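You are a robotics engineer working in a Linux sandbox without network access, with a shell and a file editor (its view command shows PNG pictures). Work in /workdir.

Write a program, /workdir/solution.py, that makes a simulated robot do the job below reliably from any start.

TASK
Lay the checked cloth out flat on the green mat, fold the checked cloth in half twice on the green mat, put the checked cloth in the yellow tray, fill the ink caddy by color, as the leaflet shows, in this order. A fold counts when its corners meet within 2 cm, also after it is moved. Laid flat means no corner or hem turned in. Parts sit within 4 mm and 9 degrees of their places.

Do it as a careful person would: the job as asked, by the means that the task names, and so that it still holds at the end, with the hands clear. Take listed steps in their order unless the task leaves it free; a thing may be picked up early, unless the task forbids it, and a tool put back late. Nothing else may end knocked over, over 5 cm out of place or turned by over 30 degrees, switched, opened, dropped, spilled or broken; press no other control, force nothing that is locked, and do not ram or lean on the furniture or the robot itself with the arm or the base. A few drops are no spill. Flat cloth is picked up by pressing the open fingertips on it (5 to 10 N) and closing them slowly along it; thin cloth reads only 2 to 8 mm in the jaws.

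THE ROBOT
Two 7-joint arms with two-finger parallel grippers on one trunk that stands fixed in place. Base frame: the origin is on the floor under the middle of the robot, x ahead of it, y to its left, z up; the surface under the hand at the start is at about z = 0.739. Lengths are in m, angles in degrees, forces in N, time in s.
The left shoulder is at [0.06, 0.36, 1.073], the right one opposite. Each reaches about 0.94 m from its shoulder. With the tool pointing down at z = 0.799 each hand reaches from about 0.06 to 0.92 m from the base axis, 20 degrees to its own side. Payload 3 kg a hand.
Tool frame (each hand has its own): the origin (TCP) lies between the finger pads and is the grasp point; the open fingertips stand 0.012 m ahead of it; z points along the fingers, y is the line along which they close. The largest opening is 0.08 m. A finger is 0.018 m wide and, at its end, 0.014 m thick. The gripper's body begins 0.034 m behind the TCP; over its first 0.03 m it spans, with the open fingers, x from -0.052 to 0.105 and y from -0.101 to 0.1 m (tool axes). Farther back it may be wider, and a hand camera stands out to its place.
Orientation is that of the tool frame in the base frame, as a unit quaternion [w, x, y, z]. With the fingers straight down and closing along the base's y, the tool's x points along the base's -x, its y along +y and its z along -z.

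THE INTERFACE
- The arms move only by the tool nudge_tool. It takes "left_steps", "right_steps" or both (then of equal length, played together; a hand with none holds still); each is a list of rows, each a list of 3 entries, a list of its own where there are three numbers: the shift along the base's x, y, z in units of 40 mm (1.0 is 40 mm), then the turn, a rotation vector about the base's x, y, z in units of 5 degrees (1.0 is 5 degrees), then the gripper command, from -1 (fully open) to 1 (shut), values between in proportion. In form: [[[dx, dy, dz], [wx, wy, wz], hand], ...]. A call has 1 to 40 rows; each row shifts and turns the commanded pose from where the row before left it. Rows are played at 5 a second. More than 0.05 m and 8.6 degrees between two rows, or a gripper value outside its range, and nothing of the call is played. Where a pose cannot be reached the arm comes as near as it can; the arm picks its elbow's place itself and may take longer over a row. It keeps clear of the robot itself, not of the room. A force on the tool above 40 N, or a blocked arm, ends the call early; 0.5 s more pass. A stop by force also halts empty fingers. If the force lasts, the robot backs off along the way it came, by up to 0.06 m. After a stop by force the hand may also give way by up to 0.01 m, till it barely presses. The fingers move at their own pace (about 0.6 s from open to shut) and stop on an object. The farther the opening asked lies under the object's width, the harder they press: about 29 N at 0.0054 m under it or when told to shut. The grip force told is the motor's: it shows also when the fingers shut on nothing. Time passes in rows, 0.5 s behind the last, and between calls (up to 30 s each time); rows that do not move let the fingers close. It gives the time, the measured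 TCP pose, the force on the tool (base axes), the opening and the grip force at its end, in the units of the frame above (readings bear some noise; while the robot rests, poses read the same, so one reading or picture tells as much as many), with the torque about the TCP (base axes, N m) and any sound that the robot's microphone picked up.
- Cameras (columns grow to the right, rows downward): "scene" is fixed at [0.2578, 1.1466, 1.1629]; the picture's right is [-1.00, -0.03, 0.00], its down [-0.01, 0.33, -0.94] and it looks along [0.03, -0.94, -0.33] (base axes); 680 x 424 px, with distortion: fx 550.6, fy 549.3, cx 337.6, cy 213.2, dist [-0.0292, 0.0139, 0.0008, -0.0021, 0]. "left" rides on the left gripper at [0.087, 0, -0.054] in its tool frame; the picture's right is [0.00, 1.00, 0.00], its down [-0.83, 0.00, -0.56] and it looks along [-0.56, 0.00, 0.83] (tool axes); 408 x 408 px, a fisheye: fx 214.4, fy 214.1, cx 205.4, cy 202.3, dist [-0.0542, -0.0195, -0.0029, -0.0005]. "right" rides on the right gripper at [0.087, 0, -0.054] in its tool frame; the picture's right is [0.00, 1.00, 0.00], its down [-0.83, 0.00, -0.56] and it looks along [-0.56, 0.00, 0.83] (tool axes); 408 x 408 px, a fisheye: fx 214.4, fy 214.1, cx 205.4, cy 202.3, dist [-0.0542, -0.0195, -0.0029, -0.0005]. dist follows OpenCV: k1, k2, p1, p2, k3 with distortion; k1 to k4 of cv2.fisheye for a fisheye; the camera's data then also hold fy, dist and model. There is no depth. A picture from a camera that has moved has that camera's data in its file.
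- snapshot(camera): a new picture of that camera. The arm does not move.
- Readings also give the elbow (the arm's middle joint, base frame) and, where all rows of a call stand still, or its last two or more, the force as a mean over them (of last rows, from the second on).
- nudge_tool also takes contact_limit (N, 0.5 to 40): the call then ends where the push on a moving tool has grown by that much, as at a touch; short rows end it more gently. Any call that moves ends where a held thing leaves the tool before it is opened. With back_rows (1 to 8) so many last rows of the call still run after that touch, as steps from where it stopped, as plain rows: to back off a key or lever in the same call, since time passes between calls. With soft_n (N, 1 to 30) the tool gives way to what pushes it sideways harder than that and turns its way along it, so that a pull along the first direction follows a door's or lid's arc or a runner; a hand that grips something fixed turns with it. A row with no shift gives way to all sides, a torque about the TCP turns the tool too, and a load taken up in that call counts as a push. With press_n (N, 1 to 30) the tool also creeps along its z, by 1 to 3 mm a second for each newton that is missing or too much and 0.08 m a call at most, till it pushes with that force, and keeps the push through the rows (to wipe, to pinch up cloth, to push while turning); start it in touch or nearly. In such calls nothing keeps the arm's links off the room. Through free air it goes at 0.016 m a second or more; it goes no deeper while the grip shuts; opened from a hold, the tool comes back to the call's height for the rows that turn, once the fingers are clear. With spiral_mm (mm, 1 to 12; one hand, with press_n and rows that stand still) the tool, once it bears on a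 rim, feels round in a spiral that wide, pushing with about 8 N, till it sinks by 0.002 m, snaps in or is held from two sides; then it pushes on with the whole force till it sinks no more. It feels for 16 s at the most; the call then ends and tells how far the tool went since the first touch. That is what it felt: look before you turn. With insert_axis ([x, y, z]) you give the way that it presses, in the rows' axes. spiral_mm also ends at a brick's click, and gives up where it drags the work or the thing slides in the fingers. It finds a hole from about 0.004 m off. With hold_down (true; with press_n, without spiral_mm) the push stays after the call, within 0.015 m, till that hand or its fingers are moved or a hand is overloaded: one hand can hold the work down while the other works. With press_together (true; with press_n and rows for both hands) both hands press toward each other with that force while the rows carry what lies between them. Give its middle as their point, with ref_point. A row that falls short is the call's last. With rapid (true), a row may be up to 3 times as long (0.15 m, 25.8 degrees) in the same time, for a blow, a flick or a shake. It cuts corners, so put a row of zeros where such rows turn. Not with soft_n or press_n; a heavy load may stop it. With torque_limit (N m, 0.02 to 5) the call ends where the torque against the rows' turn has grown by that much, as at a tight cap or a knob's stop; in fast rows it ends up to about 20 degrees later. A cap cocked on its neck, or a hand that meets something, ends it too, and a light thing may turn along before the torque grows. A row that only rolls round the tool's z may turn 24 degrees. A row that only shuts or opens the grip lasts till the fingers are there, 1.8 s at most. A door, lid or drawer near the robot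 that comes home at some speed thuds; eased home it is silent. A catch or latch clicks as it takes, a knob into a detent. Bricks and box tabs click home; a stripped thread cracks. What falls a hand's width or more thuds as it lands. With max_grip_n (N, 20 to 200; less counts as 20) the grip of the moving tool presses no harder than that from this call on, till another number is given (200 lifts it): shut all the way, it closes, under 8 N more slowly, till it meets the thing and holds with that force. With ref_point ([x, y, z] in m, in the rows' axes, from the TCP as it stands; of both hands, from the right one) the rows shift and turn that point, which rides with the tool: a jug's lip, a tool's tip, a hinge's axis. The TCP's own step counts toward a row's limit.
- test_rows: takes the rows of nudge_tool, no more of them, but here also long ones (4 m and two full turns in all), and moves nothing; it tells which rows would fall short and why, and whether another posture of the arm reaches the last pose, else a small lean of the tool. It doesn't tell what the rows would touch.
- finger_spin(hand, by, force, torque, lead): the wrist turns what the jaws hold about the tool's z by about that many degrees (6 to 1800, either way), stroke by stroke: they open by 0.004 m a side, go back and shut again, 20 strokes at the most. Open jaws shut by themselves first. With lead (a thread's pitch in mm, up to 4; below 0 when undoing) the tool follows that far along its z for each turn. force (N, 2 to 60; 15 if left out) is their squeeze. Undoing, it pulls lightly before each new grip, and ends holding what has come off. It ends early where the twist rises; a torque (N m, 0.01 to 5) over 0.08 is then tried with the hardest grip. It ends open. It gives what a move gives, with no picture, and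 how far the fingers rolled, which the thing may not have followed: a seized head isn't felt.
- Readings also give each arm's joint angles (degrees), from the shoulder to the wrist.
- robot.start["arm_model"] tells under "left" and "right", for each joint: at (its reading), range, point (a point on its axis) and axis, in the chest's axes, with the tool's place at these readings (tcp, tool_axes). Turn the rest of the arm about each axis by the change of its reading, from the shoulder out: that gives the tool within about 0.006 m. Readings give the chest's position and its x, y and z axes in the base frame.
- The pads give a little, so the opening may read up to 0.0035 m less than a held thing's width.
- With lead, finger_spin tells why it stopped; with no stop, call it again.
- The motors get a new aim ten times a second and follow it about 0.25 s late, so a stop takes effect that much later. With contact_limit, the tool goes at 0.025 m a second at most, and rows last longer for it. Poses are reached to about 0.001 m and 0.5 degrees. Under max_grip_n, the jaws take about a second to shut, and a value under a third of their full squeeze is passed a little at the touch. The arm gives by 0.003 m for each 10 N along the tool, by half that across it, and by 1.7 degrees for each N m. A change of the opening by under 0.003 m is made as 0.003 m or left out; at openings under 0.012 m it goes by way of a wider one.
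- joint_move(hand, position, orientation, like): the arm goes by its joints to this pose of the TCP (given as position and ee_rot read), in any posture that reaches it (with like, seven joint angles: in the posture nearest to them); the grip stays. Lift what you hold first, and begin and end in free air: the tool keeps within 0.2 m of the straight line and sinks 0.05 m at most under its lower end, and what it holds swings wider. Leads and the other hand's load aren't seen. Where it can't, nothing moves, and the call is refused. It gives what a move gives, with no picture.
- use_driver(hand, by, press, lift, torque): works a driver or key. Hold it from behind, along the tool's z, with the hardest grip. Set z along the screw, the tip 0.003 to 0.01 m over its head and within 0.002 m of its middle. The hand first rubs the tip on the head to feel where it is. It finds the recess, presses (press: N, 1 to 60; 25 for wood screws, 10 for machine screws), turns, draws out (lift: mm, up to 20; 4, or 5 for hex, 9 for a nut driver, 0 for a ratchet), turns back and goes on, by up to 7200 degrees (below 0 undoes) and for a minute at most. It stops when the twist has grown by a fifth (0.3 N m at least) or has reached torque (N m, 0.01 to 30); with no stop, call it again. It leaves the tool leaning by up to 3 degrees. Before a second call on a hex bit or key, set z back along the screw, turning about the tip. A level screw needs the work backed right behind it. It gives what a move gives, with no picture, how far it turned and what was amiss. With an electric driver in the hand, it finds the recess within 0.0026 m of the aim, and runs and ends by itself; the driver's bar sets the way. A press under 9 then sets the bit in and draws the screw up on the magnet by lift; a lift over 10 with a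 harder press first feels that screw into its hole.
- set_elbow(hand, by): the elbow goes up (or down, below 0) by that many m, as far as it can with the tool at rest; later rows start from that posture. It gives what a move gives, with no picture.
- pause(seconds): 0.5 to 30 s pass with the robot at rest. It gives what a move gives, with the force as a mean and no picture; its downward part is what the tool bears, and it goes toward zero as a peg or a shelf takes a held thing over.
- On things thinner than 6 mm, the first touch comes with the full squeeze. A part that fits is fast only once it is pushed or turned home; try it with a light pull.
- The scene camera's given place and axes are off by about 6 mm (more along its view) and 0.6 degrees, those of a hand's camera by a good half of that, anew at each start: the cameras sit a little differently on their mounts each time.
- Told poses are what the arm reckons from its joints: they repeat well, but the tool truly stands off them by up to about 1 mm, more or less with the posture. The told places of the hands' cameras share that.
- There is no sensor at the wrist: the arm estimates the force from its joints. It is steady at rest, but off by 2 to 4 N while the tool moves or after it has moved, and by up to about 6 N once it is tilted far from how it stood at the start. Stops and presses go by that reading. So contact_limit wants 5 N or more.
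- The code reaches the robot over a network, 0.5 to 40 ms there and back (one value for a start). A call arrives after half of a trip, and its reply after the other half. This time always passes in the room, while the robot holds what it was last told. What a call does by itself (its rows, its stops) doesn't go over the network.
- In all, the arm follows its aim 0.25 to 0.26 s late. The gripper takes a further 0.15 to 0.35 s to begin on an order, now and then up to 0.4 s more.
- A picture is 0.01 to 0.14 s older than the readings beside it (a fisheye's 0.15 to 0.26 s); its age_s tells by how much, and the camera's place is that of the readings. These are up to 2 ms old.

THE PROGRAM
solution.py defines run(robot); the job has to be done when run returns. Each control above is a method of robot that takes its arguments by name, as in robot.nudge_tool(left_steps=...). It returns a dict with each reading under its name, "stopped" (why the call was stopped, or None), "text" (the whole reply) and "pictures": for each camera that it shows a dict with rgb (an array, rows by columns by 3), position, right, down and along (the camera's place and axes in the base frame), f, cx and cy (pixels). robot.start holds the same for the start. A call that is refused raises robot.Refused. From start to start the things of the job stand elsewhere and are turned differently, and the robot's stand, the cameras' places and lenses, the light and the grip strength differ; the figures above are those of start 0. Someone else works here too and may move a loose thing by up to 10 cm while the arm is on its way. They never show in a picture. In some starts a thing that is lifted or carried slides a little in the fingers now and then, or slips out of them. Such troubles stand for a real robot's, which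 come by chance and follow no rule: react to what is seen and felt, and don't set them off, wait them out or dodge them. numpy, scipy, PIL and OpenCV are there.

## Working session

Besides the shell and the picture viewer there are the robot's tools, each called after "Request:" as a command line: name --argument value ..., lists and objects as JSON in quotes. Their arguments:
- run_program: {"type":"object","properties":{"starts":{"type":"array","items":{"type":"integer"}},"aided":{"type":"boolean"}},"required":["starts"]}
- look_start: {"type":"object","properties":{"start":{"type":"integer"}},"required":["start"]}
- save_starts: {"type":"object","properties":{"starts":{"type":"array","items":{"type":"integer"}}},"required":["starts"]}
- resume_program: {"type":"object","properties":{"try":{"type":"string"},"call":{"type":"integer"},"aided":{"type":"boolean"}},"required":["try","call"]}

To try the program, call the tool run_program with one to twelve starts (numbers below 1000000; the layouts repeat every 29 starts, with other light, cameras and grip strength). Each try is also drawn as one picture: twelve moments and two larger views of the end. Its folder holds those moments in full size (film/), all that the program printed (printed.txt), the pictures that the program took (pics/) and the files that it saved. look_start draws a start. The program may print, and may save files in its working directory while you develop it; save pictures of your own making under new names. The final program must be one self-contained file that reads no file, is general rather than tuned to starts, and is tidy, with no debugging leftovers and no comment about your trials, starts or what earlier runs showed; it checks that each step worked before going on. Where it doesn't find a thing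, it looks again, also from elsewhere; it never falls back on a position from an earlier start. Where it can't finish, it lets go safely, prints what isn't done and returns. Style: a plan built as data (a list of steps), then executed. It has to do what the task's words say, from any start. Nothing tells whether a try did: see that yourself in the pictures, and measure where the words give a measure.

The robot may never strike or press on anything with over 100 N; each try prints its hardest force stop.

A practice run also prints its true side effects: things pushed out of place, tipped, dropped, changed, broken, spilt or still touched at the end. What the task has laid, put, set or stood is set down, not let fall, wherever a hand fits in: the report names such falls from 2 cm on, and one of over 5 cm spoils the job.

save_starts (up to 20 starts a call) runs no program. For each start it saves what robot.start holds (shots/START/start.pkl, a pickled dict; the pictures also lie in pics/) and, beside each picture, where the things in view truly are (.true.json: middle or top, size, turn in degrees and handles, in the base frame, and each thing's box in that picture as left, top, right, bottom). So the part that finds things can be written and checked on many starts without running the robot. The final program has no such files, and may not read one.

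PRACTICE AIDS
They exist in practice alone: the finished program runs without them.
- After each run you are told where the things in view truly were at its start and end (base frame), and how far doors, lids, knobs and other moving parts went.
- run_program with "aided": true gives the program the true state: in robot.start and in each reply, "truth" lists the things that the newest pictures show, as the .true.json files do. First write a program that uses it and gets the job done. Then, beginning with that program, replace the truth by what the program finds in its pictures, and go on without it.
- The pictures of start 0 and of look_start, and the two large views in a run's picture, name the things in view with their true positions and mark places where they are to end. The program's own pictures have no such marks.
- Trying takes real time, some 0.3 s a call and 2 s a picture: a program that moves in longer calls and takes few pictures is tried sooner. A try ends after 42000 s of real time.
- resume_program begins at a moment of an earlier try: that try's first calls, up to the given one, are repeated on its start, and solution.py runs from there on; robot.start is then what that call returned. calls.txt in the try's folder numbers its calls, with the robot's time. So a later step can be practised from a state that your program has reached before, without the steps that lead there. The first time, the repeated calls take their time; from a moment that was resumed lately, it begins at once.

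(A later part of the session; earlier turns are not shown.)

```bash
cd /workdir && cat src/50_sight.py src/60_cloth.py
```

```text
# ---------------------------------------------------------------- seeing the cloth and the tray

CLOTH_SIDE = 0.302
CLOTH_THICKNESS = 0.0011
TRAY_SIDE = 0.195
TRAY_RIM = 0.028
TRAY_FLOOR = 0.004


def table_view(table, pictures, z, cell):
    """The mat and the table to its left in the plan view, in true colours: grid, colours and what is in view."""
    mat = table.mat
    grid = Grid(Rect(mat.world([0.125, 0.22]), np.array([0.65, 0.96]), mat.yaw), cell)
    rgb, seen = plan_view(pictures, grid, z)
    return grid, without_cast(rgb, seen & (mat.inset(grid.xy) < -0.01)), seen


def tray_in(table, picture):
    """The tray's rim, fitted to those of its edges that nothing covers; None where too little of it shows."""
    grid, rgb, seen = table_view(table, [picture], table.z + TRAY_RIM, 0.002)
    patches = grid.patches(grid.opened(grid.closed(seen & (yellowness(rgb) > 0.1), 0.004), 0.004), 0.3 * TRAY_SIDE ** 2)
    if not patches:
        return None
    outline = grid.outline(patches[0])
    covered = grid.grown(~seen, 0.006) | grid.grown(grid.opened(redness(rgb) > 0.2, 0.002), 0.022)
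    edges = outline[grid.read(covered, outline) < 0.5]
    box = Rect.around(outline)

    def placed(v):
        return Rect(box.centre + v[:2] / 1000, np.full(2, TRAY_SIDE), box.yaw + v[2])

    def misses(v):
        return 1000 * np.r_[placed(v).inset(edges), np.minimum(placed(v).inset(outline), 0)]

    tray = placed(least_squares(misses, np.zeros(3), loss="soft_l1").x)
    return tray if np.sum(np.abs(tray.inset(edges)) < 0.005) * grid.cell > 1.5 * TRAY_SIDE else None


class Sight:
    """The cloth as the pictures show it in the plan view."""

    def __init__(self, table, pictures, height=0.002):
        grid, rgb, seen = table_view(table, pictures, table.mat_z + height, 0.0015)
        self.grid, self.seen, self.pictures = grid, seen, pictures
        yellow = grid.opened(seen & (yellowness(rgb) > 0.1), 0.006)
        self.laundry = grid.opened(seen & (blueness(rgb) > 0.1) & (table.mat.inset(grid.xy) < -0.005), 0.004)
        red = np.where(seen, redness(rgb), 0.0)
        checks = grid.opened(red > 0.2, 0.002)
        checked = grid.closed((red > 0.07) & grid.grown(checks, 0.012), 0.014)
        inset = table.mat.inset(grid.xy)
        mask = seen & (greenness(rgb) < 0.1) & (checked | (inset > 0.005)) & ~yellow & ~self.laundry
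        patches = grid.patches(grid.opened(mask, 0.003) & grid.grown(checks, 0.03), 0.003)
        if not patches:
            raise Trouble("the cloth is not to be seen")
        self.mask = ndimage.binary_fill_holes(patches[0])
        self.area = grid.area(self.mask)
        self.middle = grid.xy[self.mask].mean(0)
        self.outline = grid.outline(self.mask)
        self.edges = self.outline[grid.read(grid.grown(seen, -0.005), self.outline) > 0.5]
        self.rect = Rect.along(self.outline).seen_along(table.mat.yaw)

    def extent(self, frame, aside):
        """Where the cloth begins and ends along the frame's first axis, that far aside of it."""
        local = frame.local(self.outline)
        band = local[np.abs(local[:, 1] - aside) < 0.012, 0]
        if not (np.any(band < 0) and np.any(band > 0)):
            raise Trouble("the cloth does not lie as it should")
        return np.median(band[band < 0]), np.median(band[band > 0])

    def corner_gaps(self):
        """How far the cloth stays from each corner of its rectangle."""
        return cKDTree(self.outline).query(self.rect.corners())[0]

    def follow(self, frame, outline):
        """Where a frame has gone, judged by a part of the outline that was seen with it before."""
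        local, edges = frame.local(outline), cKDTree(self.edges)

        def moved(v):
            return Rect(frame.centre + v[:2] / 1000, frame.size, frame.yaw + v[2] / 2)

        def misses(v):
            return np.r_[edges.query(moved(v).world(local))[0] * 1000, 0.1 * v]

        v = np.zeros(3)
        for scale in (6.0, 1.5):
            v = least_squares(misses, v, loss="cauchy", f_scale=scale).x
        return moved(v)


# ---------------------------------------------------------------- handling the cloth

@dataclass
class Bite:
    """How the fingers take cloth at an edge."""
    width: float
    outside: float
    roll: float
    least: float


PLEAT = Bite(width=0.044, outside=-0.004, roll=0.0, least=0.001)
TWO_LAYERS = Bite(width=0.052, outside=0.005, roll=1.5, least=0.0026)
SPINE = Bite(width=0.034, outside=0.005, roll=3.5, least=0.0026)


GRIP_YAW = 45


class Fingers:
    """What the fingers do to cloth: pinch, pat, slide and let go."""
    HOVER = 0.028

    def __init__(self, table):
        self.table, self.arms = table, table.arms

    def at_edge(self, edge, inward, r, bite):
        """The pose for a bite at a point of an edge, rolled so that the outer finger comes down to the mat."""
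        pose = on_tips(edge + inward * (bite.width / 2 - bite.outside), self.table.mat_z, r)
        return pose.turned(turn(np.cross(at(inward, 0), UP), bite.roll), pose.tip)

    def hover(self, poses, opening, clearance=0.09):
        self.table.travel({hand: pose.raised(self.HOVER) for hand, pose in poses.items()}, opening, clearance)

    def land(self, poses):
        for hand in poses:
            self.arms.swing_elbow_out(hand)
        self.arms.move({hand: pose.raised(0.009) for hand, pose in poses.items()}, 0.05)
        for hand, pose in poses.items():
            if not self.arms.touch_down(hand, pose.raised(-0.012)):
                raise Trouble("the fingers met no surface")

    def pinch(self, poses, width, inward=(0.0, 0.0)):
        """Presses the open fingers on the cloth and closes them along it. Given inward, the inner one stays put."""
        self.land(poses)
        for _ in range(4):
            openings = np.linspace(width, 0.0, int(width / 0.0039) + 2).repeat(2)
            tracks = {hand: [(Pose(self.arms.pose(hand).p + at(inward, 0) * (width - opening) / 2, pose.r), opening)
                             for opening in openings] for hand, pose in poses.items()}
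            if not self.arms.play(tracks, press_n=8):
                break
            width = max(self.arms.opening(hand) for hand in poses)
        self.arms.move({hand: self.arms.pose(hand).raised(0.01) for hand in poses}, 0.05, opening=0.0)

    def holding(self, hands, least=PLEAT.least):
        return all(self.arms.opening(hand) >= least for hand in hands)

    def carry(self, paths):
        """Takes the held cloth along a list of poses for each hand."""
        while self.arms.play({hand: [(pose, 0.0) for pose in path] for hand, path in paths.items()}):
            hand, path = next(iter(paths.items()))
            reached = int(np.argmin([self.arms.pose(hand).gap(pose)[0] for pose in path]))
            if not self.holding(paths) or reached == len(path) - 1:
                break
            paths = {hand: path[reached + 1:] for hand, path in paths.items()}
        if not self.holding(paths):
            raise Trouble("the cloth slipped from the fingers")

    def draw(self, goals, speed=0.1):
        self.arms.move(goals, speed, within=0.008)
        if not self.holding(goals):
            raise Trouble("the cloth slipped from the fingers")

    def unpleat(self, hands):
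        """Lets go with the fingers pressed down, so that they draw the pleat apart again."""
        poses = {hand: self.arms.pose(hand) for hand in hands}
        self.land({hand: on_tips(pose.tip, self.table.mat_z, pose.r) for hand, pose in poses.items()})
        self.arms.play({hand: [(self.arms.pose(hand), opening) for opening in np.arange(0.012, 0.06, 0.005)]
                        for hand in hands}, press_n=3)
        self.arms.lift(hands, self.HOVER)

    def let_go(self, hands, ahead):
        """Opens the fingers a little, towards the side that the held fold is to fall on."""
        self.arms.play({hand: [(self.arms.pose(hand).shifted(at(ahead, 0) * (opening / 2 - 0.004)), opening)
                               for opening in (0.012, 0.018, 0.024, 0.03)] for hand in hands})
        self.arms.lift(hands, 0.05)

    def pat(self, spots, yaw, layers, opening=0.02, floor=None):
        """Presses the cloth flat at each of the spots."""
        floor = self.table.mat_z if floor is None else floor
        hand, r = self.table.stance(spots, [yaw])
        self.table.make_room(hand, min(spots, key=lambda xy: SIDE[hand] * xy[1]))
        poses = [on_tips(xy, floor + layers * CLOTH_THICKNESS - 0.001, r) for xy in spots]
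        self.hover({hand: poses[0]}, opening)
        track = []
        for last, pose in zip(poses[:1] + poses, poses):
            shares = np.linspace(0, 1, int(np.ceil(last.gap(pose)[0] / 0.04)) + 1)[1:]
            track += [last.towards(pose, share).raised(self.HOVER) for share in shares]
            track += [pose.raised(height) for height in (0.024, 0.014, 0.005, 0.0, 0.0, 0.0, 0.016, self.HOVER)]
        self.arms.play({hand: [(pose, opening) for pose in track]})

    def slide(self, hand, start, goal, swing):
        """Presses on the cloth at start and slides it to the goal, turning it by swing on the way."""
        r = self.table.leaning(hand, [start, goal], self.arms.bearing(hand, goal))
        pose = on_tips(start, self.table.mat_z, turn(UP, -swing / 2) * r)
        self.table.make_room(hand, goal)
        self.hover({hand: pose}, FULL_OPENING)
        self.land({hand: pose})
        pose = self.arms.pose(hand)
        rows = int(max(np.linalg.norm(goal - start) / 0.008, abs(swing) / 3, 3))
        self.arms.play({hand: [(pose.turned(turn(UP, swing * share), pose.tip).shifted(at(goal - start, 0) * share),
                                FULL_OPENING) for share in np.r_[0, np.linspace(0, 1, rows + 1)]]}, press_n=5)
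        self.arms.lift([hand], self.HOVER)


class Cloth:
    """The steps of the job that concern the cloth."""
    HOME = np.array([-0.014, 0.03])

    def __init__(self, table):
        self.table, self.arms, self.fingers = table, table.arms, Fingers(table)

    def look(self, spots, height=0.22, thickness=0.002, hand=None):
        hand = hand or self.table.nearer_hand(np.mean(spots, 0))
        return Sight(self.table, [self.table.look_at(hand, xy, height, self.table.mat.yaw) for xy in spots], thickness)

    def look_at_mat(self):
        return self.look(self.table.mat.world(self.HOME + [[0.04, 0.0]]), 0.27)

    def is_flat(self, sight):
        return sight.rect.size.min() > CLOTH_SIDE - 0.012 and sight.corner_gaps().max() < 0.013

    def contact_with_laundry(self, sight):
        """The part of the cloth's outline that touches the laundry beside it."""
        return sight.outline[sight.grid.read(sight.grid.grown(sight.laundry, 0.008), sight.outline) > 0.5]

    def strip_off_laundry(self, sight):
        """One finger holds the laundry back while the other draws the cloth away from it."""
        table = self.table
        away = -sight.rect.axes[1]
        spot = self.contact_with_laundry(sight).mean(0) + away * 0.035
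        hand = table.nearer_hand(spot)
        pose = on_tips(spot, table.z, table.leaning(hand, [spot], sight.rect.yaw))
        pose = pose.turned(turn(np.cross(UP, at(away, 0)), 7), pose.tip)
        table.travel({hand: pose.raised(0.055)}, 0.0)
        self.arms.touch_down(hand, pose.raised(-0.005))
        pose = self.arms.pose(hand)
        self.arms.play({hand: [(pose.shifted(at(away, 0.06) * opening / 2), opening)
                               for opening in np.r_[0, 0, np.arange(0.012, 0.081, 0.004)]]}, press_n=8)
        self.arms.lift([hand], 0.07)

    def draw_onto_mat(self, sight):
        """Takes the spread cloth behind its leading corner and draws it past the tray and up onto the mat."""
        table, mat, grid = self.table, self.table.mat, sight.grid
        corner = sight.rect.world(sight.rect.size * [0.5, -0.5])
        usable = grid.grown(sight.mask, -0.035) & (np.abs(mat.inset(grid.xy)) > (0.0 if GRIP_YAW == 90 else 0.038))
        tray = tray_in(table, sight.pictures[0])
        if tray:
            usable &= tray.inset(grid.xy) < -0.05
        spots = grid.xy[usable]
        spot = spots[np.linalg.norm(spots - corner - np.array([-0.06, 0.045]) @ sight.rect.axes, axis=1).argmin()]
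        behind = sight.rect.local(spot) - sight.rect.local(corner)
        goal = mat.world(self.HOME + behind + np.array([0.5, -0.5]) * CLOTH_SIDE - [0.01, 0])
        bend = mat.world([mat.local(spot)[0] + 0.01, mat.local(goal)[1] + 0.06])
        hand, r = table.stance([spot, bend, goal], [mat.yaw + GRIP_YAW])
        pose = on_tips(spot, table.z, r)
        table.make_room(hand, min(spot, goal, key=lambda xy: SIDE[hand] * xy[1]))
        self.fingers.hover({hand: pose}, PLEAT.width)
        self.fingers.pinch({hand: pose}, PLEAT.width)
        for xy, height in ((spot, 0.035), ((spot + bend) / 2, 0.03), (bend, 0.015), (goal, 0.01)):
            self.fingers.draw({hand: on_tips(xy, table.mat_z + height, r)})
            scene(self.arms)
        self.fingers.unpleat([hand])
        self.fingers.pat([goal + heading(mat.yaw + GRIP_YAW) * d for d in (0.03, 0.0, -0.03)], mat.yaw + GRIP_YAW, 1, 0.0)

    def lay_flat(self):
        mat = self.table.mat
        sight = self.look([mat.world([-0.02, 0.38])], 0.3)
        self.draw_onto_mat(sight)
        sight = self.look_at_mat()
        home = mat.world(self.HOME)
        if mat.inset(sight.rect.corners()).min() < 0.005:
            self.fingers.slide(self.table.nearer_hand(home), sight.rect.centre, home, 1.2 * (mat.yaw - sight.rect.yaw))

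    def fold(self, sight, piece, grips, bite, hem):
        """Carries the piece's hind edge onto its front edge. Grips give each hand's offset, yaw and lean."""
        table, fingers = self.table, self.fingers
        ahead = piece.axes[0]
        starts, ends, upright = {}, {}, {}
        for hand, (aside, yaw, lean) in grips.items():
            hind, front = sight.extent(piece, aside)
            upright[hand] = table.leaning(hand, piece.world([[hind, aside], [front - hem, aside]]), yaw, lean)
            starts[hand] = fingers.at_edge(piece.world([hind, aside]), ahead, upright[hand], bite)
            ends[hand] = [front - hem, aside]
        fingers.hover(starts, bite.width)
        fingers.pinch(starts, bite.width, ahead)
        if not fingers.holding(grips, bite.least):
            raise Trouble("the fingers did not catch the edge")
        starts = {hand: self.arms.pose(hand) for hand in grips}

        def arcs(frame, shares):
            paths = {}
            for hand in grips:
                end = on_tips(frame.world(ends[hand]), table.mat_z + 0.01, turn(UP, frame.yaw - piece.yaw) * upright[hand])
                paths[hand] = [starts[hand].towards(end, (1 - np.cos(angle)) / 2).raised(0.09 * np.sin(angle))
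                               for angle in np.pi * shares]
            return paths

        fingers.carry(arcs(piece, np.arange(1, 14) / 24))
        lying = sight.outline[piece.local(sight.outline)[:, 0] > 0.06]
        moved = Sight(table, [self.arms.picture(hand) for hand in grips]).follow(piece, lying)
        fingers.carry(arcs(moved, np.arange(14, 25) / 24))
        self.unroll_hem(grips, moved.axes[0], hem)
        return moved

    def unroll_hem(self, hands, ahead, hem):
        """Opens the fingers forwards and strokes the turned-back hem over with the hind one."""
        ahead = at(ahead, 0)
        tracks = {}
        for hand in hands:
            pose = self.arms.pose(hand)
            end = pose.turned(turn(np.cross(ahead, UP), 12), pose.tip).shifted(ahead * (hem + 0.002))
            tracks[hand] = [(pose.shifted(ahead * shift), opening) for shift, opening in ((0, 0.02), (0.004, 0.028))]
            tracks[hand] += [(pose.towards(end, share), 0.036) for share in np.r_[0.12, 0.12, np.linspace(0.12, 1, 9)]]
        self.arms.play(tracks)
        self.arms.lift(hands, 0.05)

    def fold_once(self):
        """Lifts the cloth by its middle line, so that the halves hang together, and lays it down trailing."""
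        table, fingers, mat = self.table, self.fingers, self.table.mat
        sight = self.look_at_mat()
        if not self.is_flat(sight):
            raise Trouble("the cloth does not lie flat")
        piece = sight.rect
        way = 1.0 if mat.centre[0] < 0.56 else -1.0
        lane = Rect(mat.world(self.HOME), MAT_SIZE, mat.yaw)
        aside = {hand: 0.086 * SIDE[hand] for hand in HANDS}
        upright = {hand: table.leaning(hand, lane.world([[x, aside[hand]] for x in (-0.1, 0.1)]),
                                       lane.yaw - 90 * SIDE[hand], 10.0) for hand in HANDS}

        def poses(frame, along, height):
            return {hand: on_tips(frame.world([way * along, aside[hand]]), table.mat_z + height,
                                  turn(UP, frame.yaw - lane.yaw) * upright[hand]) for hand in HANDS}

        table.travel({hand: pose.shifted([0, 0.08 * SIDE[hand], 0]) for hand, pose in poses(piece, 0, 0.13).items()})
        fingers.hover(poses(piece, 0, 0), PLEAT.width)
        fingers.pinch(poses(piece, 0, 0), PLEAT.width)
        fingers.draw(poses(piece, -0.02, 0.08))
        fingers.draw(poses(lane, -0.12, 0.16))
        slope = [poses(lane, along, np.interp(along, [-0.12, -0.04, 0.08], [0.138, 0.115, 0.008]))
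                 for along in np.linspace(-0.11, 0.1, 24)]
        fingers.carry({hand: [step[hand] for step in slope] for hand in HANDS})
        fingers.let_go(HANDS, way * lane.axes[0])
        fingers.pat(lane.world([[way * 0.108, y] for y in np.linspace(0.12, -0.12, 4)]), lane.yaw, 2)

    def fold_again(self):
        mat = self.table.mat
        sight = self.look(mat.world(self.HOME + [[0.03, -0.12], [0.03, 0.12]]), 0.22, 0.004)
        piece = sight.rect.seen_along(mat.yaw - 90)
        hand = self.table.nearer_hand(piece.centre)
        self.table.make_room(hand, piece.world([0.1 * SIDE[hand], 0]))
        piece = self.fold(sight, piece, {hand: (0.0, piece.yaw + 90, 0.0)}, TWO_LAYERS, hem=0.058)
        spots = [[0.03, y] for y in (-0.055, 0.0, 0.055)] + [[0.125, y] for y in (-0.06, 0.0, 0.06)]
        self.fingers.pat(piece.world(spots), piece.yaw + 90, 4)

    def find_tray(self, hand):
        table = self.table
        spot = table.mat.world([0.15, 0.34])
        for height in (0.3, 0.22):
            tray = tray_in(table, table.look_at(hand, spot, height, table.mat.yaw))
            spot = tray.centre
        return tray

    def stow(self):
        table, fingers, mat = self.table, self.fingers, self.table.mat
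        hand = table.nearer_hand(mat.world([0.1, 0.17]))
        tray = self.find_tray(hand).seen_along(mat.yaw + 90)
        sight = self.look([mat.world(self.HOME + [0.03, -0.03])], 0.22, 0.006, hand)
        packet = sight.rect.seen_along(mat.yaw + 90)
        hind, spine = sight.extent(packet, 0.0)
        hanging = spine - hind - SPINE.width + SPINE.outside
        r = table.leaning(hand, [packet.centre, tray.centre], packet.yaw - 90)
        pose = fingers.at_edge(packet.world([spine, 0.0]), -packet.axes[0], r, SPINE)
        fingers.hover({hand: pose}, SPINE.width)
        fingers.pinch({hand: pose}, SPINE.width, -packet.axes[0])
        r = turn(UP, tray.yaw - packet.yaw) * r
        floor, end = table.z + TRAY_FLOOR, hanging - 0.073
        fingers.draw({hand: self.arms.pose(hand).shifted(at(packet.axes[0] * 0.03, 0.06))})
        for along, height in ((-0.15, 0.085), (-0.07, 0.085), (end - 0.03, 0.04), (end, 0.006)):
            fingers.draw({hand: on_tips(tray.world([along, 0.0]), floor + height, r)}, 0.08)
        pose = self.arms.pose(hand)
        self.arms.play({hand: [(pose.shifted(at(tray.axes[0], 0) * (opening / 2 - 0.004)), opening)
                               for opening in (0.012, 0.018, 0.024, 0.03)]})
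        self.arms.lift([hand], 0.05)
        self.look([tray.centre], 0.2, 0.008, hand)
```

```bash
cd /workdir && cat exp/dev.py exp/e21.py exp/lib1.py tools/build.sh tools/lg.sh tools/sn.py tools/fm.py; cat tools/t4.py | head -40
```

```text
# ---- development hooks
import pickle, os, time, sys, traceback
_T0 = time.time(); _N = [0]; TRUTH = {}
np.set_printoptions(precision=4, suppress=True, linewidth=200)
def log(*a):
    with open('log.txt', 'a') as f: print(*a, file=f)
_picture = Arms.picture
def _pic(self, hand):
    o = self.robot.snapshot(camera=hand)
    for t in o.get('truth') or []: TRUTH.setdefault(t['name'], {}).update(t)
    p = Picture(o["pictures"][hand], self.pose(hand), self.opening(hand), self.mount[hand])
    names = [f.name for f in traceback.extract_stack()[:-1] if f.filename == __file__ or 'solution' in f.filename]
    names = [n for n in names if n not in ('run', 'look_at', 'look_from', '<listcomp>', '<lambda>', '_w')]
    _N[0] += 1; p.number = _N[0]
    pickle.dump(dict(o, tool=(p.tool.p, p.tool.r.as_quat()), opening=p.opening, mount=self.mount[hand], clock=self.state['clock'], table=getattr(self, 'tab', None) and self.tab.mat and (self.tab.mat.centre, self.tab.mat.size, self.tab.mat.yaw, self.tab.mat_z)),
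                open('snap%03d_%s_%s.pkl' % (_N[0], hand[0], '.'.join(names[-2:])), 'wb'))
    return p
Arms.picture = _pic
_play = Arms.play
def _pl(self, tracks, **k):
    s = _play(self, tracks, **k)
    extra = [l for l in self.state['text'].split('\n') if not l.startswith(('stops so far', 'left_', 'right_', 'chest', 'clock', 'left joints', 'right joints'))]
    with open('moves.txt', 'a') as f:
        print('%.1f' % self.state['clock'], '%.0f' % (time.time() - _T0), '.'.join(x.name for x in traceback.extract_stack()[-5:-1]), k, *[(h, len(t), t[-1][0].p, self.pose(h).p, '%.1f' % self.pose(h).gap(t[-1][0])[1], self.opening(h), self.state[h + '_gripper_force'], self.state[h + '_contact_force'], self.state[h + '_joint angles']) for h, t in tracks.items()], extra, file=f)
    if extra and 'as much as was asked' not in extra[0]: log('   !! %.1f' % self.state['clock'], '.'.join(x.name for x in traceback.extract_stack()[-5:-1]), ' | '.join(extra)[:170])
    return s
Arms.play = _pl
_tinit = Table.__init__
def _ti(self, arms): _tinit(self, arms); arms.tab = self
Table.__init__ = _ti
_survey = Table.survey
def _sv(self):
    key = '/workdir/exp/cal_%s.pkl' % os.getcwd().split('start')[-1]
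    if self.arms.robot.start.get('clock', 1) > 0:
        c, s, y, self.mat_z, self.arms.mount = pickle.load(open(key, 'rb')); self.mat = Rect(c, s, y)
        self.arms.asked_opening = {h: self.arms.opening(h) if self.arms.state[h + '_gripper_force'] < 2 else 0 for h in HANDS}
        return
    _survey(self)
    pickle.dump((self.mat.centre, self.mat.size, self.mat.yaw, self.mat_z, self.arms.mount), open(key, 'wb'))
    log('survey', self.mat, '%.4f' % self.mat_z, self.arms.mount, TRUTH.get('green mat'))
Table.survey = _sv
def true_cloth():
    return np.array(TRUTH['checked cloth']['own_corners']) if 'checked cloth' in TRUTH else None
def mm(v): return str((np.asarray(v) * 1000).round().astype(int).tolist()).replace(' ', '')
def variant():
    k = int(open('/workdir/exp/k').read()); open('/workdir/exp/k', 'w').write(str(k + 1)); return k
def scene(a, tag='', focus=None, zoom=70, quietly=False):
    o = a.robot.snapshot(camera='scene')
    for t in o.get('truth') or []: TRUTH.setdefault(t['name'], {}).update(t)
    _N[0] += 1
    c = TRUTH.get('checked cloth')
    if focus is None and c: focus = np.array(c['centre']) + [0, 0, 0.02]
    pickle.dump(dict(o, focus=focus, zoom=zoom), open('snap%03d_s_%s.pkl' % (_N[0], tag), 'wb'))
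    if c and tag and not quietly: log('  #%d %s' % (_N[0], tag), (true_cloth() * 1000).round().astype(int).tolist(), 'top', c['top_z'], 'open', c['lies_open'])
    return true_cloth()
def quiet(f):
    def _w(robot):
        try: f(robot)
        except Exception as e:
            open('crash.txt', 'w').write(traceback.format_exc()); print('CRASH', repr(e), [(x.name, x.lineno) for x in traceback.extract_tb(e.__traceback__)[-4:]])
    return _w
def fold_report():
    c = true_cloth() * 1000; o = TRUTH['checked cloth']['lies_open']
    D = np.linalg.norm(c[:, None] - c, axis=-1); P = np.linalg.norm((c[:, None] - c)[..., :2], axis=-1)
    if D.max() < 90: return 'ALL4 3d %.0f xy %.0f' % (D.max(), P.max())
    for pairs in (((0, 1), (3, 2)), ((0, 3), (1, 2))):
        if max(D[p] for p in pairs) < 90: return 'HALF ' + str([(c[i] - c[j]).round().astype(int).tolist() for i, j in pairs])
    return 'sides ' + str([int(D[i, i - 1]) for i in range(4)])
def watch(cls, name, pic=True):
    f = getattr(cls, name)
    def _w(self, *a, **k):
        try: return f(self, *a, **k)
        finally:
            ar = self.arms
            aided = 'truth' in ar.robot.start
            if aided: scene(ar, name, quietly=True)
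            log('%.0f' % ar.state['clock'], 'c%d' % _CALLS[0], '#%d' % _N[0], name, *[round(ar.opening(h) * 1000, 1) for h in HANDS if 0 < ar.opening(h) < 0.012], *([fold_report(), 'top %.0f' % (1000 * (TRUTH['checked cloth']['top_z'] - ar.tab.mat_z)), TRUTH['checked cloth']['lies_open']] if aided else []))
    setattr(cls, name, _w)
_CALLS = [0]
_ainit = Arms.__init__
class _Counted:
    def __init__(s, r): s._r = r
    def __getattr__(s, n):
        v = getattr(s._r, n)
        if n in ('start', 'Refused'): return v
        _CALLS[0] += 1; return v
def _ai(self, robot): _ainit(self, _Counted(robot))
Arms.__init__ = _ai
_sinit = Sight.__init__
def _si(self, table, pictures, *a, **k):
    _sinit(self, table, pictures, *a, **k); r = self.rect
    log('   sight', [p.number for p in pictures], 'at', mm(table.mat.local(r.centre)), 'size', mm(r.size), 'yaw %.1f' % (r.yaw - table.mat.yaw), 'area %.2f' % (self.area / CLOTH_SIDE ** 2), 'gaps', mm(self.corner_gaps()))
Sight.__init__ = _si
_follow = Sight.follow
def _fo(self, frame, outline):
    m = _follow(self, frame, outline); log('   follow', mm(frame.local(m.world([0.15, 0])) - [0.15, 0]), '%.1f' % (m.yaw - frame.yaw)); return m
Sight.follow = _fo
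for _n in ('pinch', 'unpleat', 'pat', 'slide', 'let_go'): watch(Fingers, _n)
for _n in ('unroll_hem', 'stow', 'strip_off_laundry'): watch(Cloth, _n)
START=int(os.getcwd().split('start')[-1])
GRIP_YAW=90 if START<29 else -45
def run(robot):
    a=Arms(robot);t=Table(a);t.survey();c=Cloth(t);log('call',_CALLS)
    c.is_flat=lambda s:s.area>0.085
    c.lay_flat();c.fold_once();c.fold_again();c.stow()
def setup(robot):
    a=Arms(robot);t=Table(a);t.survey();a.state=robot.pause(seconds=0.5);return a,t
def grab(t,T,w,tilt=3,f=8,gap=0.004,share=0.5,hover=0.02,hold=1,lean=0):
    """T: hand -> (edge point, inward unit vector, yaw)"""
    a=t.arms;U={h:at(v[1],0) for h,v in T.items()}
    P={h:Pose(at(v[0][:2]+U[h][:2]*(w/2-gap),t.mat_z+FINGERTIP),turn(np.cross(U[h],UP),tilt)*facing(v[2],lean)) for h,v in T.items()}
    t.travel({h:P[h].raised(hover) for h in T},w,clearance=0.07)
    for h in T: a.touch_down(h,P[h].raised(-0.012))
    for k in range(4):
        n=max(1,int(w/0.0039));A={}
        for h in T:
            p=a.pose(h);tr=[(p,w)]*2
            for i in range(1,n+1): tr+=[(p.shifted(U[h]*w*share*i/n),w*(1-i/n))]*(1+hold)
            A[h]=tr
        if not a.play(A,press_n=f): break
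        w=max(a.opening(h) for h in T)
    log('grab',[(a.pose(h).p,a.opening(h),a.state[h+'_gripper_force']) for h in T])
def arc(p0,p1,H,n=24):
    return [Pose(p0.towards(p1,(1-np.cos(np.pi*s))/2).p+UP*np.sin(np.pi*s)*H,p0.towards(p1,s).r) for s in np.arange(1,n+1)/n]
def side_cam(t,h,xy,yaw,dist=0.3,height=0.16,lean=40):
    r=facing(yaw,lean);eye=at(xy-heading(yaw)*dist,t.z+height)
    t.travel({h:Pose(eye-r.apply([0.087,0,-0.054]),r)},0.08)
def pat(t,h,xy,yaw=0,w=0.0,f=10,hover=0.04):
    a=t.arms;P=Pose(at(xy,t.mat_z+FINGERTIP),facing(yaw))
    t.travel({h:P.raised(hover)},w,clearance=0.055)
    a.glide({h:P.raised(0.008)},0.06)
    a.touch_down(h,P.raised(-0.008),f);log('pat',a.pose(h).p,a.state[h+'_contact_force'])
    a.lift([h],hover)
def rub(t,h,xy,d,yaw=0,w=0.0,f=5,hover=0.03,height=None):
    a=t.arms;P=Pose(at(xy,t.mat_z+FINGERTIP),facing(yaw))
    t.travel({h:P.raised(hover)},w,clearance=0.04)
    a.glide({h:P.raised(0.008)},0.06)
    n=max(2,int(np.linalg.norm(d)/0.003))
    if height is None:
        a.touch_down(h,P.raised(-0.008),5);p=a.pose(h)
        a.play({h:[(p,w)]*2+[(p.shifted(at(d,0)*i/n),w) for i in range(1,n+1)]},press_n=f)
    else:
        a.move({h:P.raised(height)},0.02);p=P.raised(height)
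        a.play({h:[(p.shifted(at(d,0)*i/n),w) for i in range(1,n+1)]})
    log('rub',d,f,height,p.p,a.pose(h).p,a.state[h+'_contact_force'])
    a.lift([h],hover)
#!/bin/bash
# build.sh [extra files appended]
cd /workdir; cat src/*.py "$@" > solution.py; cat src/*.py > tools/sol.py
if [ $# -gt 0 ]; then echo 'run = quiet(run)' >> solution.py; fi
python3 -m py_compile solution.py
#!/bin/bash
cd /workdir; for d in runs/$1*; do echo == $d; grep -v ^survey $d/log.txt | grep -E "${2:-.}" | cut -c1-170; done
import sys
from common import *
# usage: sn.py [-s size] [-c cols] run[,n,n-m..] ...
args=sys.argv[1:];size=300;cols=4
while args[0].startswith('-'):
    if args[0]=='-s': size=int(args[1])
    if args[0]=='-c': cols=int(args[1])
    args=args[2:]
ims=[]
for run in args:
  run,*sel=run.split(',')
  S=set()
  for s in sel:
    a,*b=s.split('-');S|=set(range(int(a),int(b[0] if b else a)+1))
  for n,o in snaps(run):
    if S and int(n.split('_')[0]) not in S: continue
    im=pic(o)['rgb']
    if im.shape[1]>500:
        c=o.get('focus')
        if c is None: im=im[80:340,130:390]
        else:
            u,v=project(pic(o),c).astype(int);r=o.get('zoom',110);u=np.clip(u,r,680-r);v=np.clip(v,r,424-r);im=im[v-r:v+r,u-r:u+r]
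    else: im=im[::-1,::-1]
    ims.append(lab(cv2.resize(im,(size,size),interpolation=cv2.INTER_AREA if im.shape[0]>size else cv2.INTER_CUBIC),n[:size//10]))
save('a',grid(ims,cols))
import sys,glob
from common import *
# usage: fm.py cols scale run,n,n...
ims=[]
for a in sys.argv[3:]:
    r,*n=a.split(',');fs=sorted(glob.glob(f'/workdir/runs/{r}*/film/*'))
    for k in (map(int,n) if n else range(len(fs))): ims.append(lab(cv2.resize(cv2.imread(fs[k])[...,::-1],None,fx=float(sys.argv[2]),fy=float(sys.argv[2]),interpolation=cv2.INTER_AREA),fs[k].split('/')[-1]))
save('a',grid(ims,int(sys.argv[1])))
from common import *
from sol import *
def P(o):
    p=Picture(pic(o),Pose(o['tool'][0],Rotation.from_quat(o['tool'][1])),o['opening'],o['mount']);return p
def TB(o):
    t=Table(None);c,s,y,t.mat_z=o['table'];t.mat=Rect(c,s,y);return t
if __name__=='__main__':
  ims=[]
  for n,o in [x for x in snaps('023') if x[0][:3]=='011']+[x for x in snaps('036') if x[0][:3]=='012']:
    p=P(o);t=TB(o)
    g=Grid(Rect(t.mat.world([0.03,0.36]),np.array([0.56,0.62]),t.mat.yaw),0.003)
    rgb,seen=plan_view([p],g,t.z)
    rgb=without_cast(rgb,seen&(t.mat.inset(g.xy)<0)&(t.mat.local(g.xy)[...,0]>-0.19))
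    r=redness(rgb);y=yellowness(rgb)
    v=np.dstack([np.where(r>0.3,255,np.where(r>0.1,130,0)),np.where(y>0.2,255,np.where(y>0.1,130,0)),(greenness(rgb)>0.12)*255]).astype(np.uint8)*seen[...,None]
    ims+=[np.clip(rgb,0,255).astype(np.uint8)[::-1,::-1],v[::-1,::-1]]
  save('a',grid(ims,6))
```

```bash
cd /workdir && tools/lg.sh 051 | tail -100; ls runs/051_start3
```

```text
== runs/051_start0
call [26]
   sight [11] at [-76,308] size [219,295] yaw 3.2 area 0.71 gaps [6,9,2,4]
60 c36 #12 pinch 2.1 sides [264, 302, 253, 299] top 26 0.9
79 c49 #17 unpleat sides [304, 302, 299, 302] top 9 1.0
88 c54 #18 pat sides [304, 302, 299, 301] top 8 1.0
   sight [19] at [-17,25] size [300,301] yaw 2.7 area 1.00 gaps [4,14,6,4]
   sight [20] at [-17,26] size [299,301] yaw 2.8 area 1.00 gaps [5,13,5,4]
   !! 114.9 run.fold_once._w.pinch stopped in row 24 (left hand): the held thing left the tool; the commanded pose is now the measured one
119 c70 #21 pinch 2.1 2.1 sides [268, 302, 266, 301] top 36 0.92
131 c76 #22 let_go HALF [[-16, 4, 1], [-13, 2, 1]] top 21 0.53
150 c83 #23 pat HALF [[-16, 4, 1], [-13, 2, 1]] top 13 0.53
   sight [24, 25] at [28,30] size [152,299] yaw -0.4 area 0.51 gaps [4,6,2,3]
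168 c95 #26 pinch 5.9 HALF [[-13, 8, 5], [-13, 2, 1]] top 32 0.46
   sight [27] at [46,16] size [159,272] yaw -7.8 area 0.45 gaps [23,45,2,3]
   follow [0,2] -4.3
178 c101 #28 unroll_hem ALL4 3d 35 xy 34 top 31 0.27
195 c107 #29 pat ALL4 3d 34 xy 34 top 21 0.28
   sight [32] at [32,-51] size [156,155] yaw -0.5 area 0.27 gaps [8,0,10,2]
   !! 212.4 _w.stow._w.pinch stopped in row 12 (left hand): the held thing left the tool; the commanded pose is now the measured one
216 c122 #33 pinch 3.2 ALL4 3d 24 xy 24 top 30 0.25
   sight [34] at [133,358] size [146,146] yaw 4.9 area 0.23 gaps [22,5,3,1]
233 c133 #35 stow ALL4 3d 22 xy 22 top 35 0.26
== runs/051_start3
call [26]
   sight [11] at [-76,351] size [220,294] yaw -2.5 area 0.71 gaps [1,5,9,10]
64 c38 #12 pinch 2.0 sides [259, 302, 220, 294] top 28 0.8
78 c51 #17 unpleat sides [303, 302, 294, 301] top 9 1.0
87 c56 #18 pat sides [303, 302, 295, 299] top 7 1.0
   sight [19] at [-27,18] size [297,300] yaw 2.8 area 0.99 gaps [2,1,1,3]
100 c66 #20 slide sides [302, 300, 294, 300] top 9 1.0
   sight [21] at [-15,30] size [297,302] yaw -0.2 area 1.00 gaps [1,2,4,3]
127 c79 #22 pinch 2.0 2.0 sides [262, 303, 262, 301] top 34 0.9
139 c85 #23 let_go HALF [[8, 4, -2], [-2, 0, -1]] top 16 0.52
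158 c92 #24 pat HALF [[9, 3, -2], [-2, -1, -1]] top 12 0.52
   sight [25, 26] at [-58,30] size [150,297] yaw -0.3 area 0.50 gaps [1,5,3,2]
177 c105 #27 pinch 4.3 HALF [[3, 6, -7], [-1, -1, -1]] top 33 0.48
   sight [28] at [-52,2] size [154,248] yaw -3.0 area 0.40 gaps [24,52,0,5]
   follow [4,3] -0.2
188 c111 #29 unroll_hem ALL4 3d 15 xy 14 top 23 0.28
205 c117 #30 pat ALL4 3d 15 xy 13 top 14 0.27
   sight [33] at [-59,-53] size [153,148] yaw -1.5 area 0.25 gaps [3,6,2,2]
   !! 225.3 _w.stow._w.pinch stopped in row 10 (left hand): the held thing left the tool; the commanded pose is now the measured one
230 c135 #34 pinch 2.7 ALL4 3d 16 xy 14 top 39 0.24
   sight [35] at [137,319] size [130,149] yaw -25.9 area 0.20 gaps [4,4,11,35]
247 c146 #36 stow ALL4 3d 33 xy 30 top 43 0.26
== runs/051_start30
call [25]
   sight [11] at [-76,330] size [219,297] yaw 0.5 area 0.72 gaps [5,3,4,4]
58 c35 #12 pinch 2.1 sides [253, 303, 257, 289] top 27 0.83
72 c48 #17 unpleat sides [303, 303, 296, 295] top 7 1.0
82 c53 #18 pat sides [303, 302, 296, 295] top 7 1.0
   sight [19] at [-21,28] size [299,301] yaw 1.1 area 1.00 gaps [3,13,9,5]
   sight [20] at [-21,28] size [299,299] yaw 1.0 area 0.99 gaps [3,9,5,5]
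109 c68 #21 pinch 2.1 2.1 sides [264, 302, 262, 298] top 35 0.9
121 c74 #22 let_go HALF [[-18, 5, 1], [-13, 1, 0]] top 18 0.53
140 c81 #23 pat HALF [[-17, 5, 1], [-13, 1, 0]] top 13 0.54
   sight [24, 25] at [29,29] size [150,298] yaw 0.2 area 0.50 gaps [8,5,2,2]
157 c93 #26 pinch 3.2 HALF [[-13, 13, 0], [-13, 2, 0]] top 35 0.48
   sight [27] at [39,-11] size [156,220] yaw -4.1 area 0.37 gaps [28,11,0,6]
   follow [1,3] -3.8
168 c99 #28 unroll_hem ALL4 3d 38 xy 35 top 26 0.27
185 c105 #29 pat ALL4 3d 35 xy 35 top 22 0.28
   sight [32] at [38,-45] size [152,153] yaw -3.0 area 0.26 gaps [8,1,9,5]
   !! 201.3 _w.stow._w.pinch stopped in row 10 (left hand): the held thing left the tool; the commanded pose is now the measured one
205 c120 #33 pinch 2.1 ALL4 3d 40 xy 37 top 27 0.26
   sight [34] at [159,310] size [144,154] yaw -7.0 area 0.25 gaps [14,2,3,7]
221 c131 #35 stow ALL4 3d 42 xy 32 top 45 0.26
== runs/051_start32
call [26]
   sight [11] at [-78,351] size [217,291] yaw -2.7 area 0.70 gaps [1,4,8,12]
   !! 52.2 hover.travel.move.glide right hand out of reach, approached as far as the arm can: row 18 (row 18: the arm is stretched; short by 0.004 m and 1.0 degrees)
   !! 53.1 hover.travel.move.glide right hand out of reach, approached as far as the arm can: row 2 (row 2: the arm is stretched; short by 0.025 m and 0.0 degrees)
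   !! 54.1 hover.travel.move.glide right hand out of reach, approached as far as the arm can: row 2 (row 2: the arm is stretched; short by 0.019 m and 0.0 degrees)
   !! 55.0 hover.travel.move.glide right hand out of reach, approached as far as the arm can: row 2 (row 2: the arm is stretched; short by 0.008 m and 0.0 degrees)
== runs/051_start9
call [25]
   sight [11] at [-79,306] size [214,296] yaw 2.2 area 0.70 gaps [1,7,2,9]
56 c35 #12 pinch 2.2 sides [262, 300, 246, 294] top 31 0.84
70 c48 #17 unpleat sides [304, 300, 295, 300] top 9 1.0
79 c53 #18 pat sides [304, 300, 296, 300] top 7 1.0
   sight [19] at [-23,28] size [299,301] yaw 1.4 area 0.99 gaps [4,17,11,4]
   sight [20] at [-23,27] size [298,300] yaw 1.2 area 0.99 gaps [4,14,12,4]
107 c68 #21 pinch 2.2 2.2 sides [266, 300, 262, 301] top 34 0.91
119 c74 #22 let_go HALF [[5, 3, -1], [-3, 0, -1]] top 19 0.52
137 c81 #23 pat HALF [[8, 3, -1], [0, 1, -1]] top 12 0.51
   sight [24, 25] at [-57,31] size [154,298] yaw 0.5 area 0.51 gaps [2,6,2,5]
156 c93 #26 pinch 4.7 HALF [[4, 6, -3], [0, 0, -1]] top 25 0.48
   sight [27] at [-50,-6] size [153,251] yaw -3.8 area 0.42 gaps [9,47,2,5]
   follow [15,4] 1.1
167 c99 #28 unroll_hem ALL4 3d 27 xy 16 top 26 0.27
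184 c105 #29 pat ALL4 3d 23 xy 15 top 20 0.27
   sight [32] at [-56,-58] size [154,148] yaw -0.7 area 0.25 gaps [3,4,9,2]
204 c119 #33 pinch 3.4 ALL4 3d 29 xy 23 top 48 0.26
   sight [34] at [84,332] size [153,151] yaw -9.3 area 0.25 gaps [5,10,4,6]
221 c130 #35 stow ALL4 3d 25 xy 24 top 28 0.28
calls.txt
film
film.png
log.txt
moves.txt
pics
printed.txt
snap001_l_survey.find_mat.pkl
snap002_r_survey.find_mat.pkl
snap003_l__sv.survey.pkl
snap004_l__sv.survey.pkl
snap005_l__sv.survey.pkl
snap006_l__sv.survey.pkl
snap007_r__sv.survey.pkl
snap008_r__sv.survey.pkl
snap009_r__sv.survey.pkl
snap010_r__sv.survey.pkl
snap011_l_lay_flat.look.pkl
snap012_s_pinch.pkl
snap013_s_.pkl
snap014_s_.pkl
snap015_s_.pkl
snap016_s_.pkl
snap017_s_unpleat.pkl
snap018_s_pat.pkl
snap019_r_look_at_mat.look.pkl
snap020_s_slide.pkl
snap021_r_look_at_mat.look.pkl
snap022_s_pinch.pkl
snap023_s_let_go.pkl
snap024_s_pat.pkl
snap025_r_fold_again.look.pkl
snap026_r_fold_again.look.pkl
snap027_s_pinch.pkl
snap028_r_fold_again.fold.pkl
snap029_s_unroll_hem.pkl
snap030_s_pat.pkl
snap031_l_stow.find_tray.pkl
snap032_l_stow.find_tray.pkl
snap033_l_stow.look.pkl
snap034_s_pinch.pkl
snap035_l_stow.look.pkl
snap036_s_stow.pkl
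solution.py
```

```bash
cd /workdir/tools && python3 sn.py -s 330 -c 5 051_start3,22-36 051_start0,21-23,34-35
```

```text
(no output)
```

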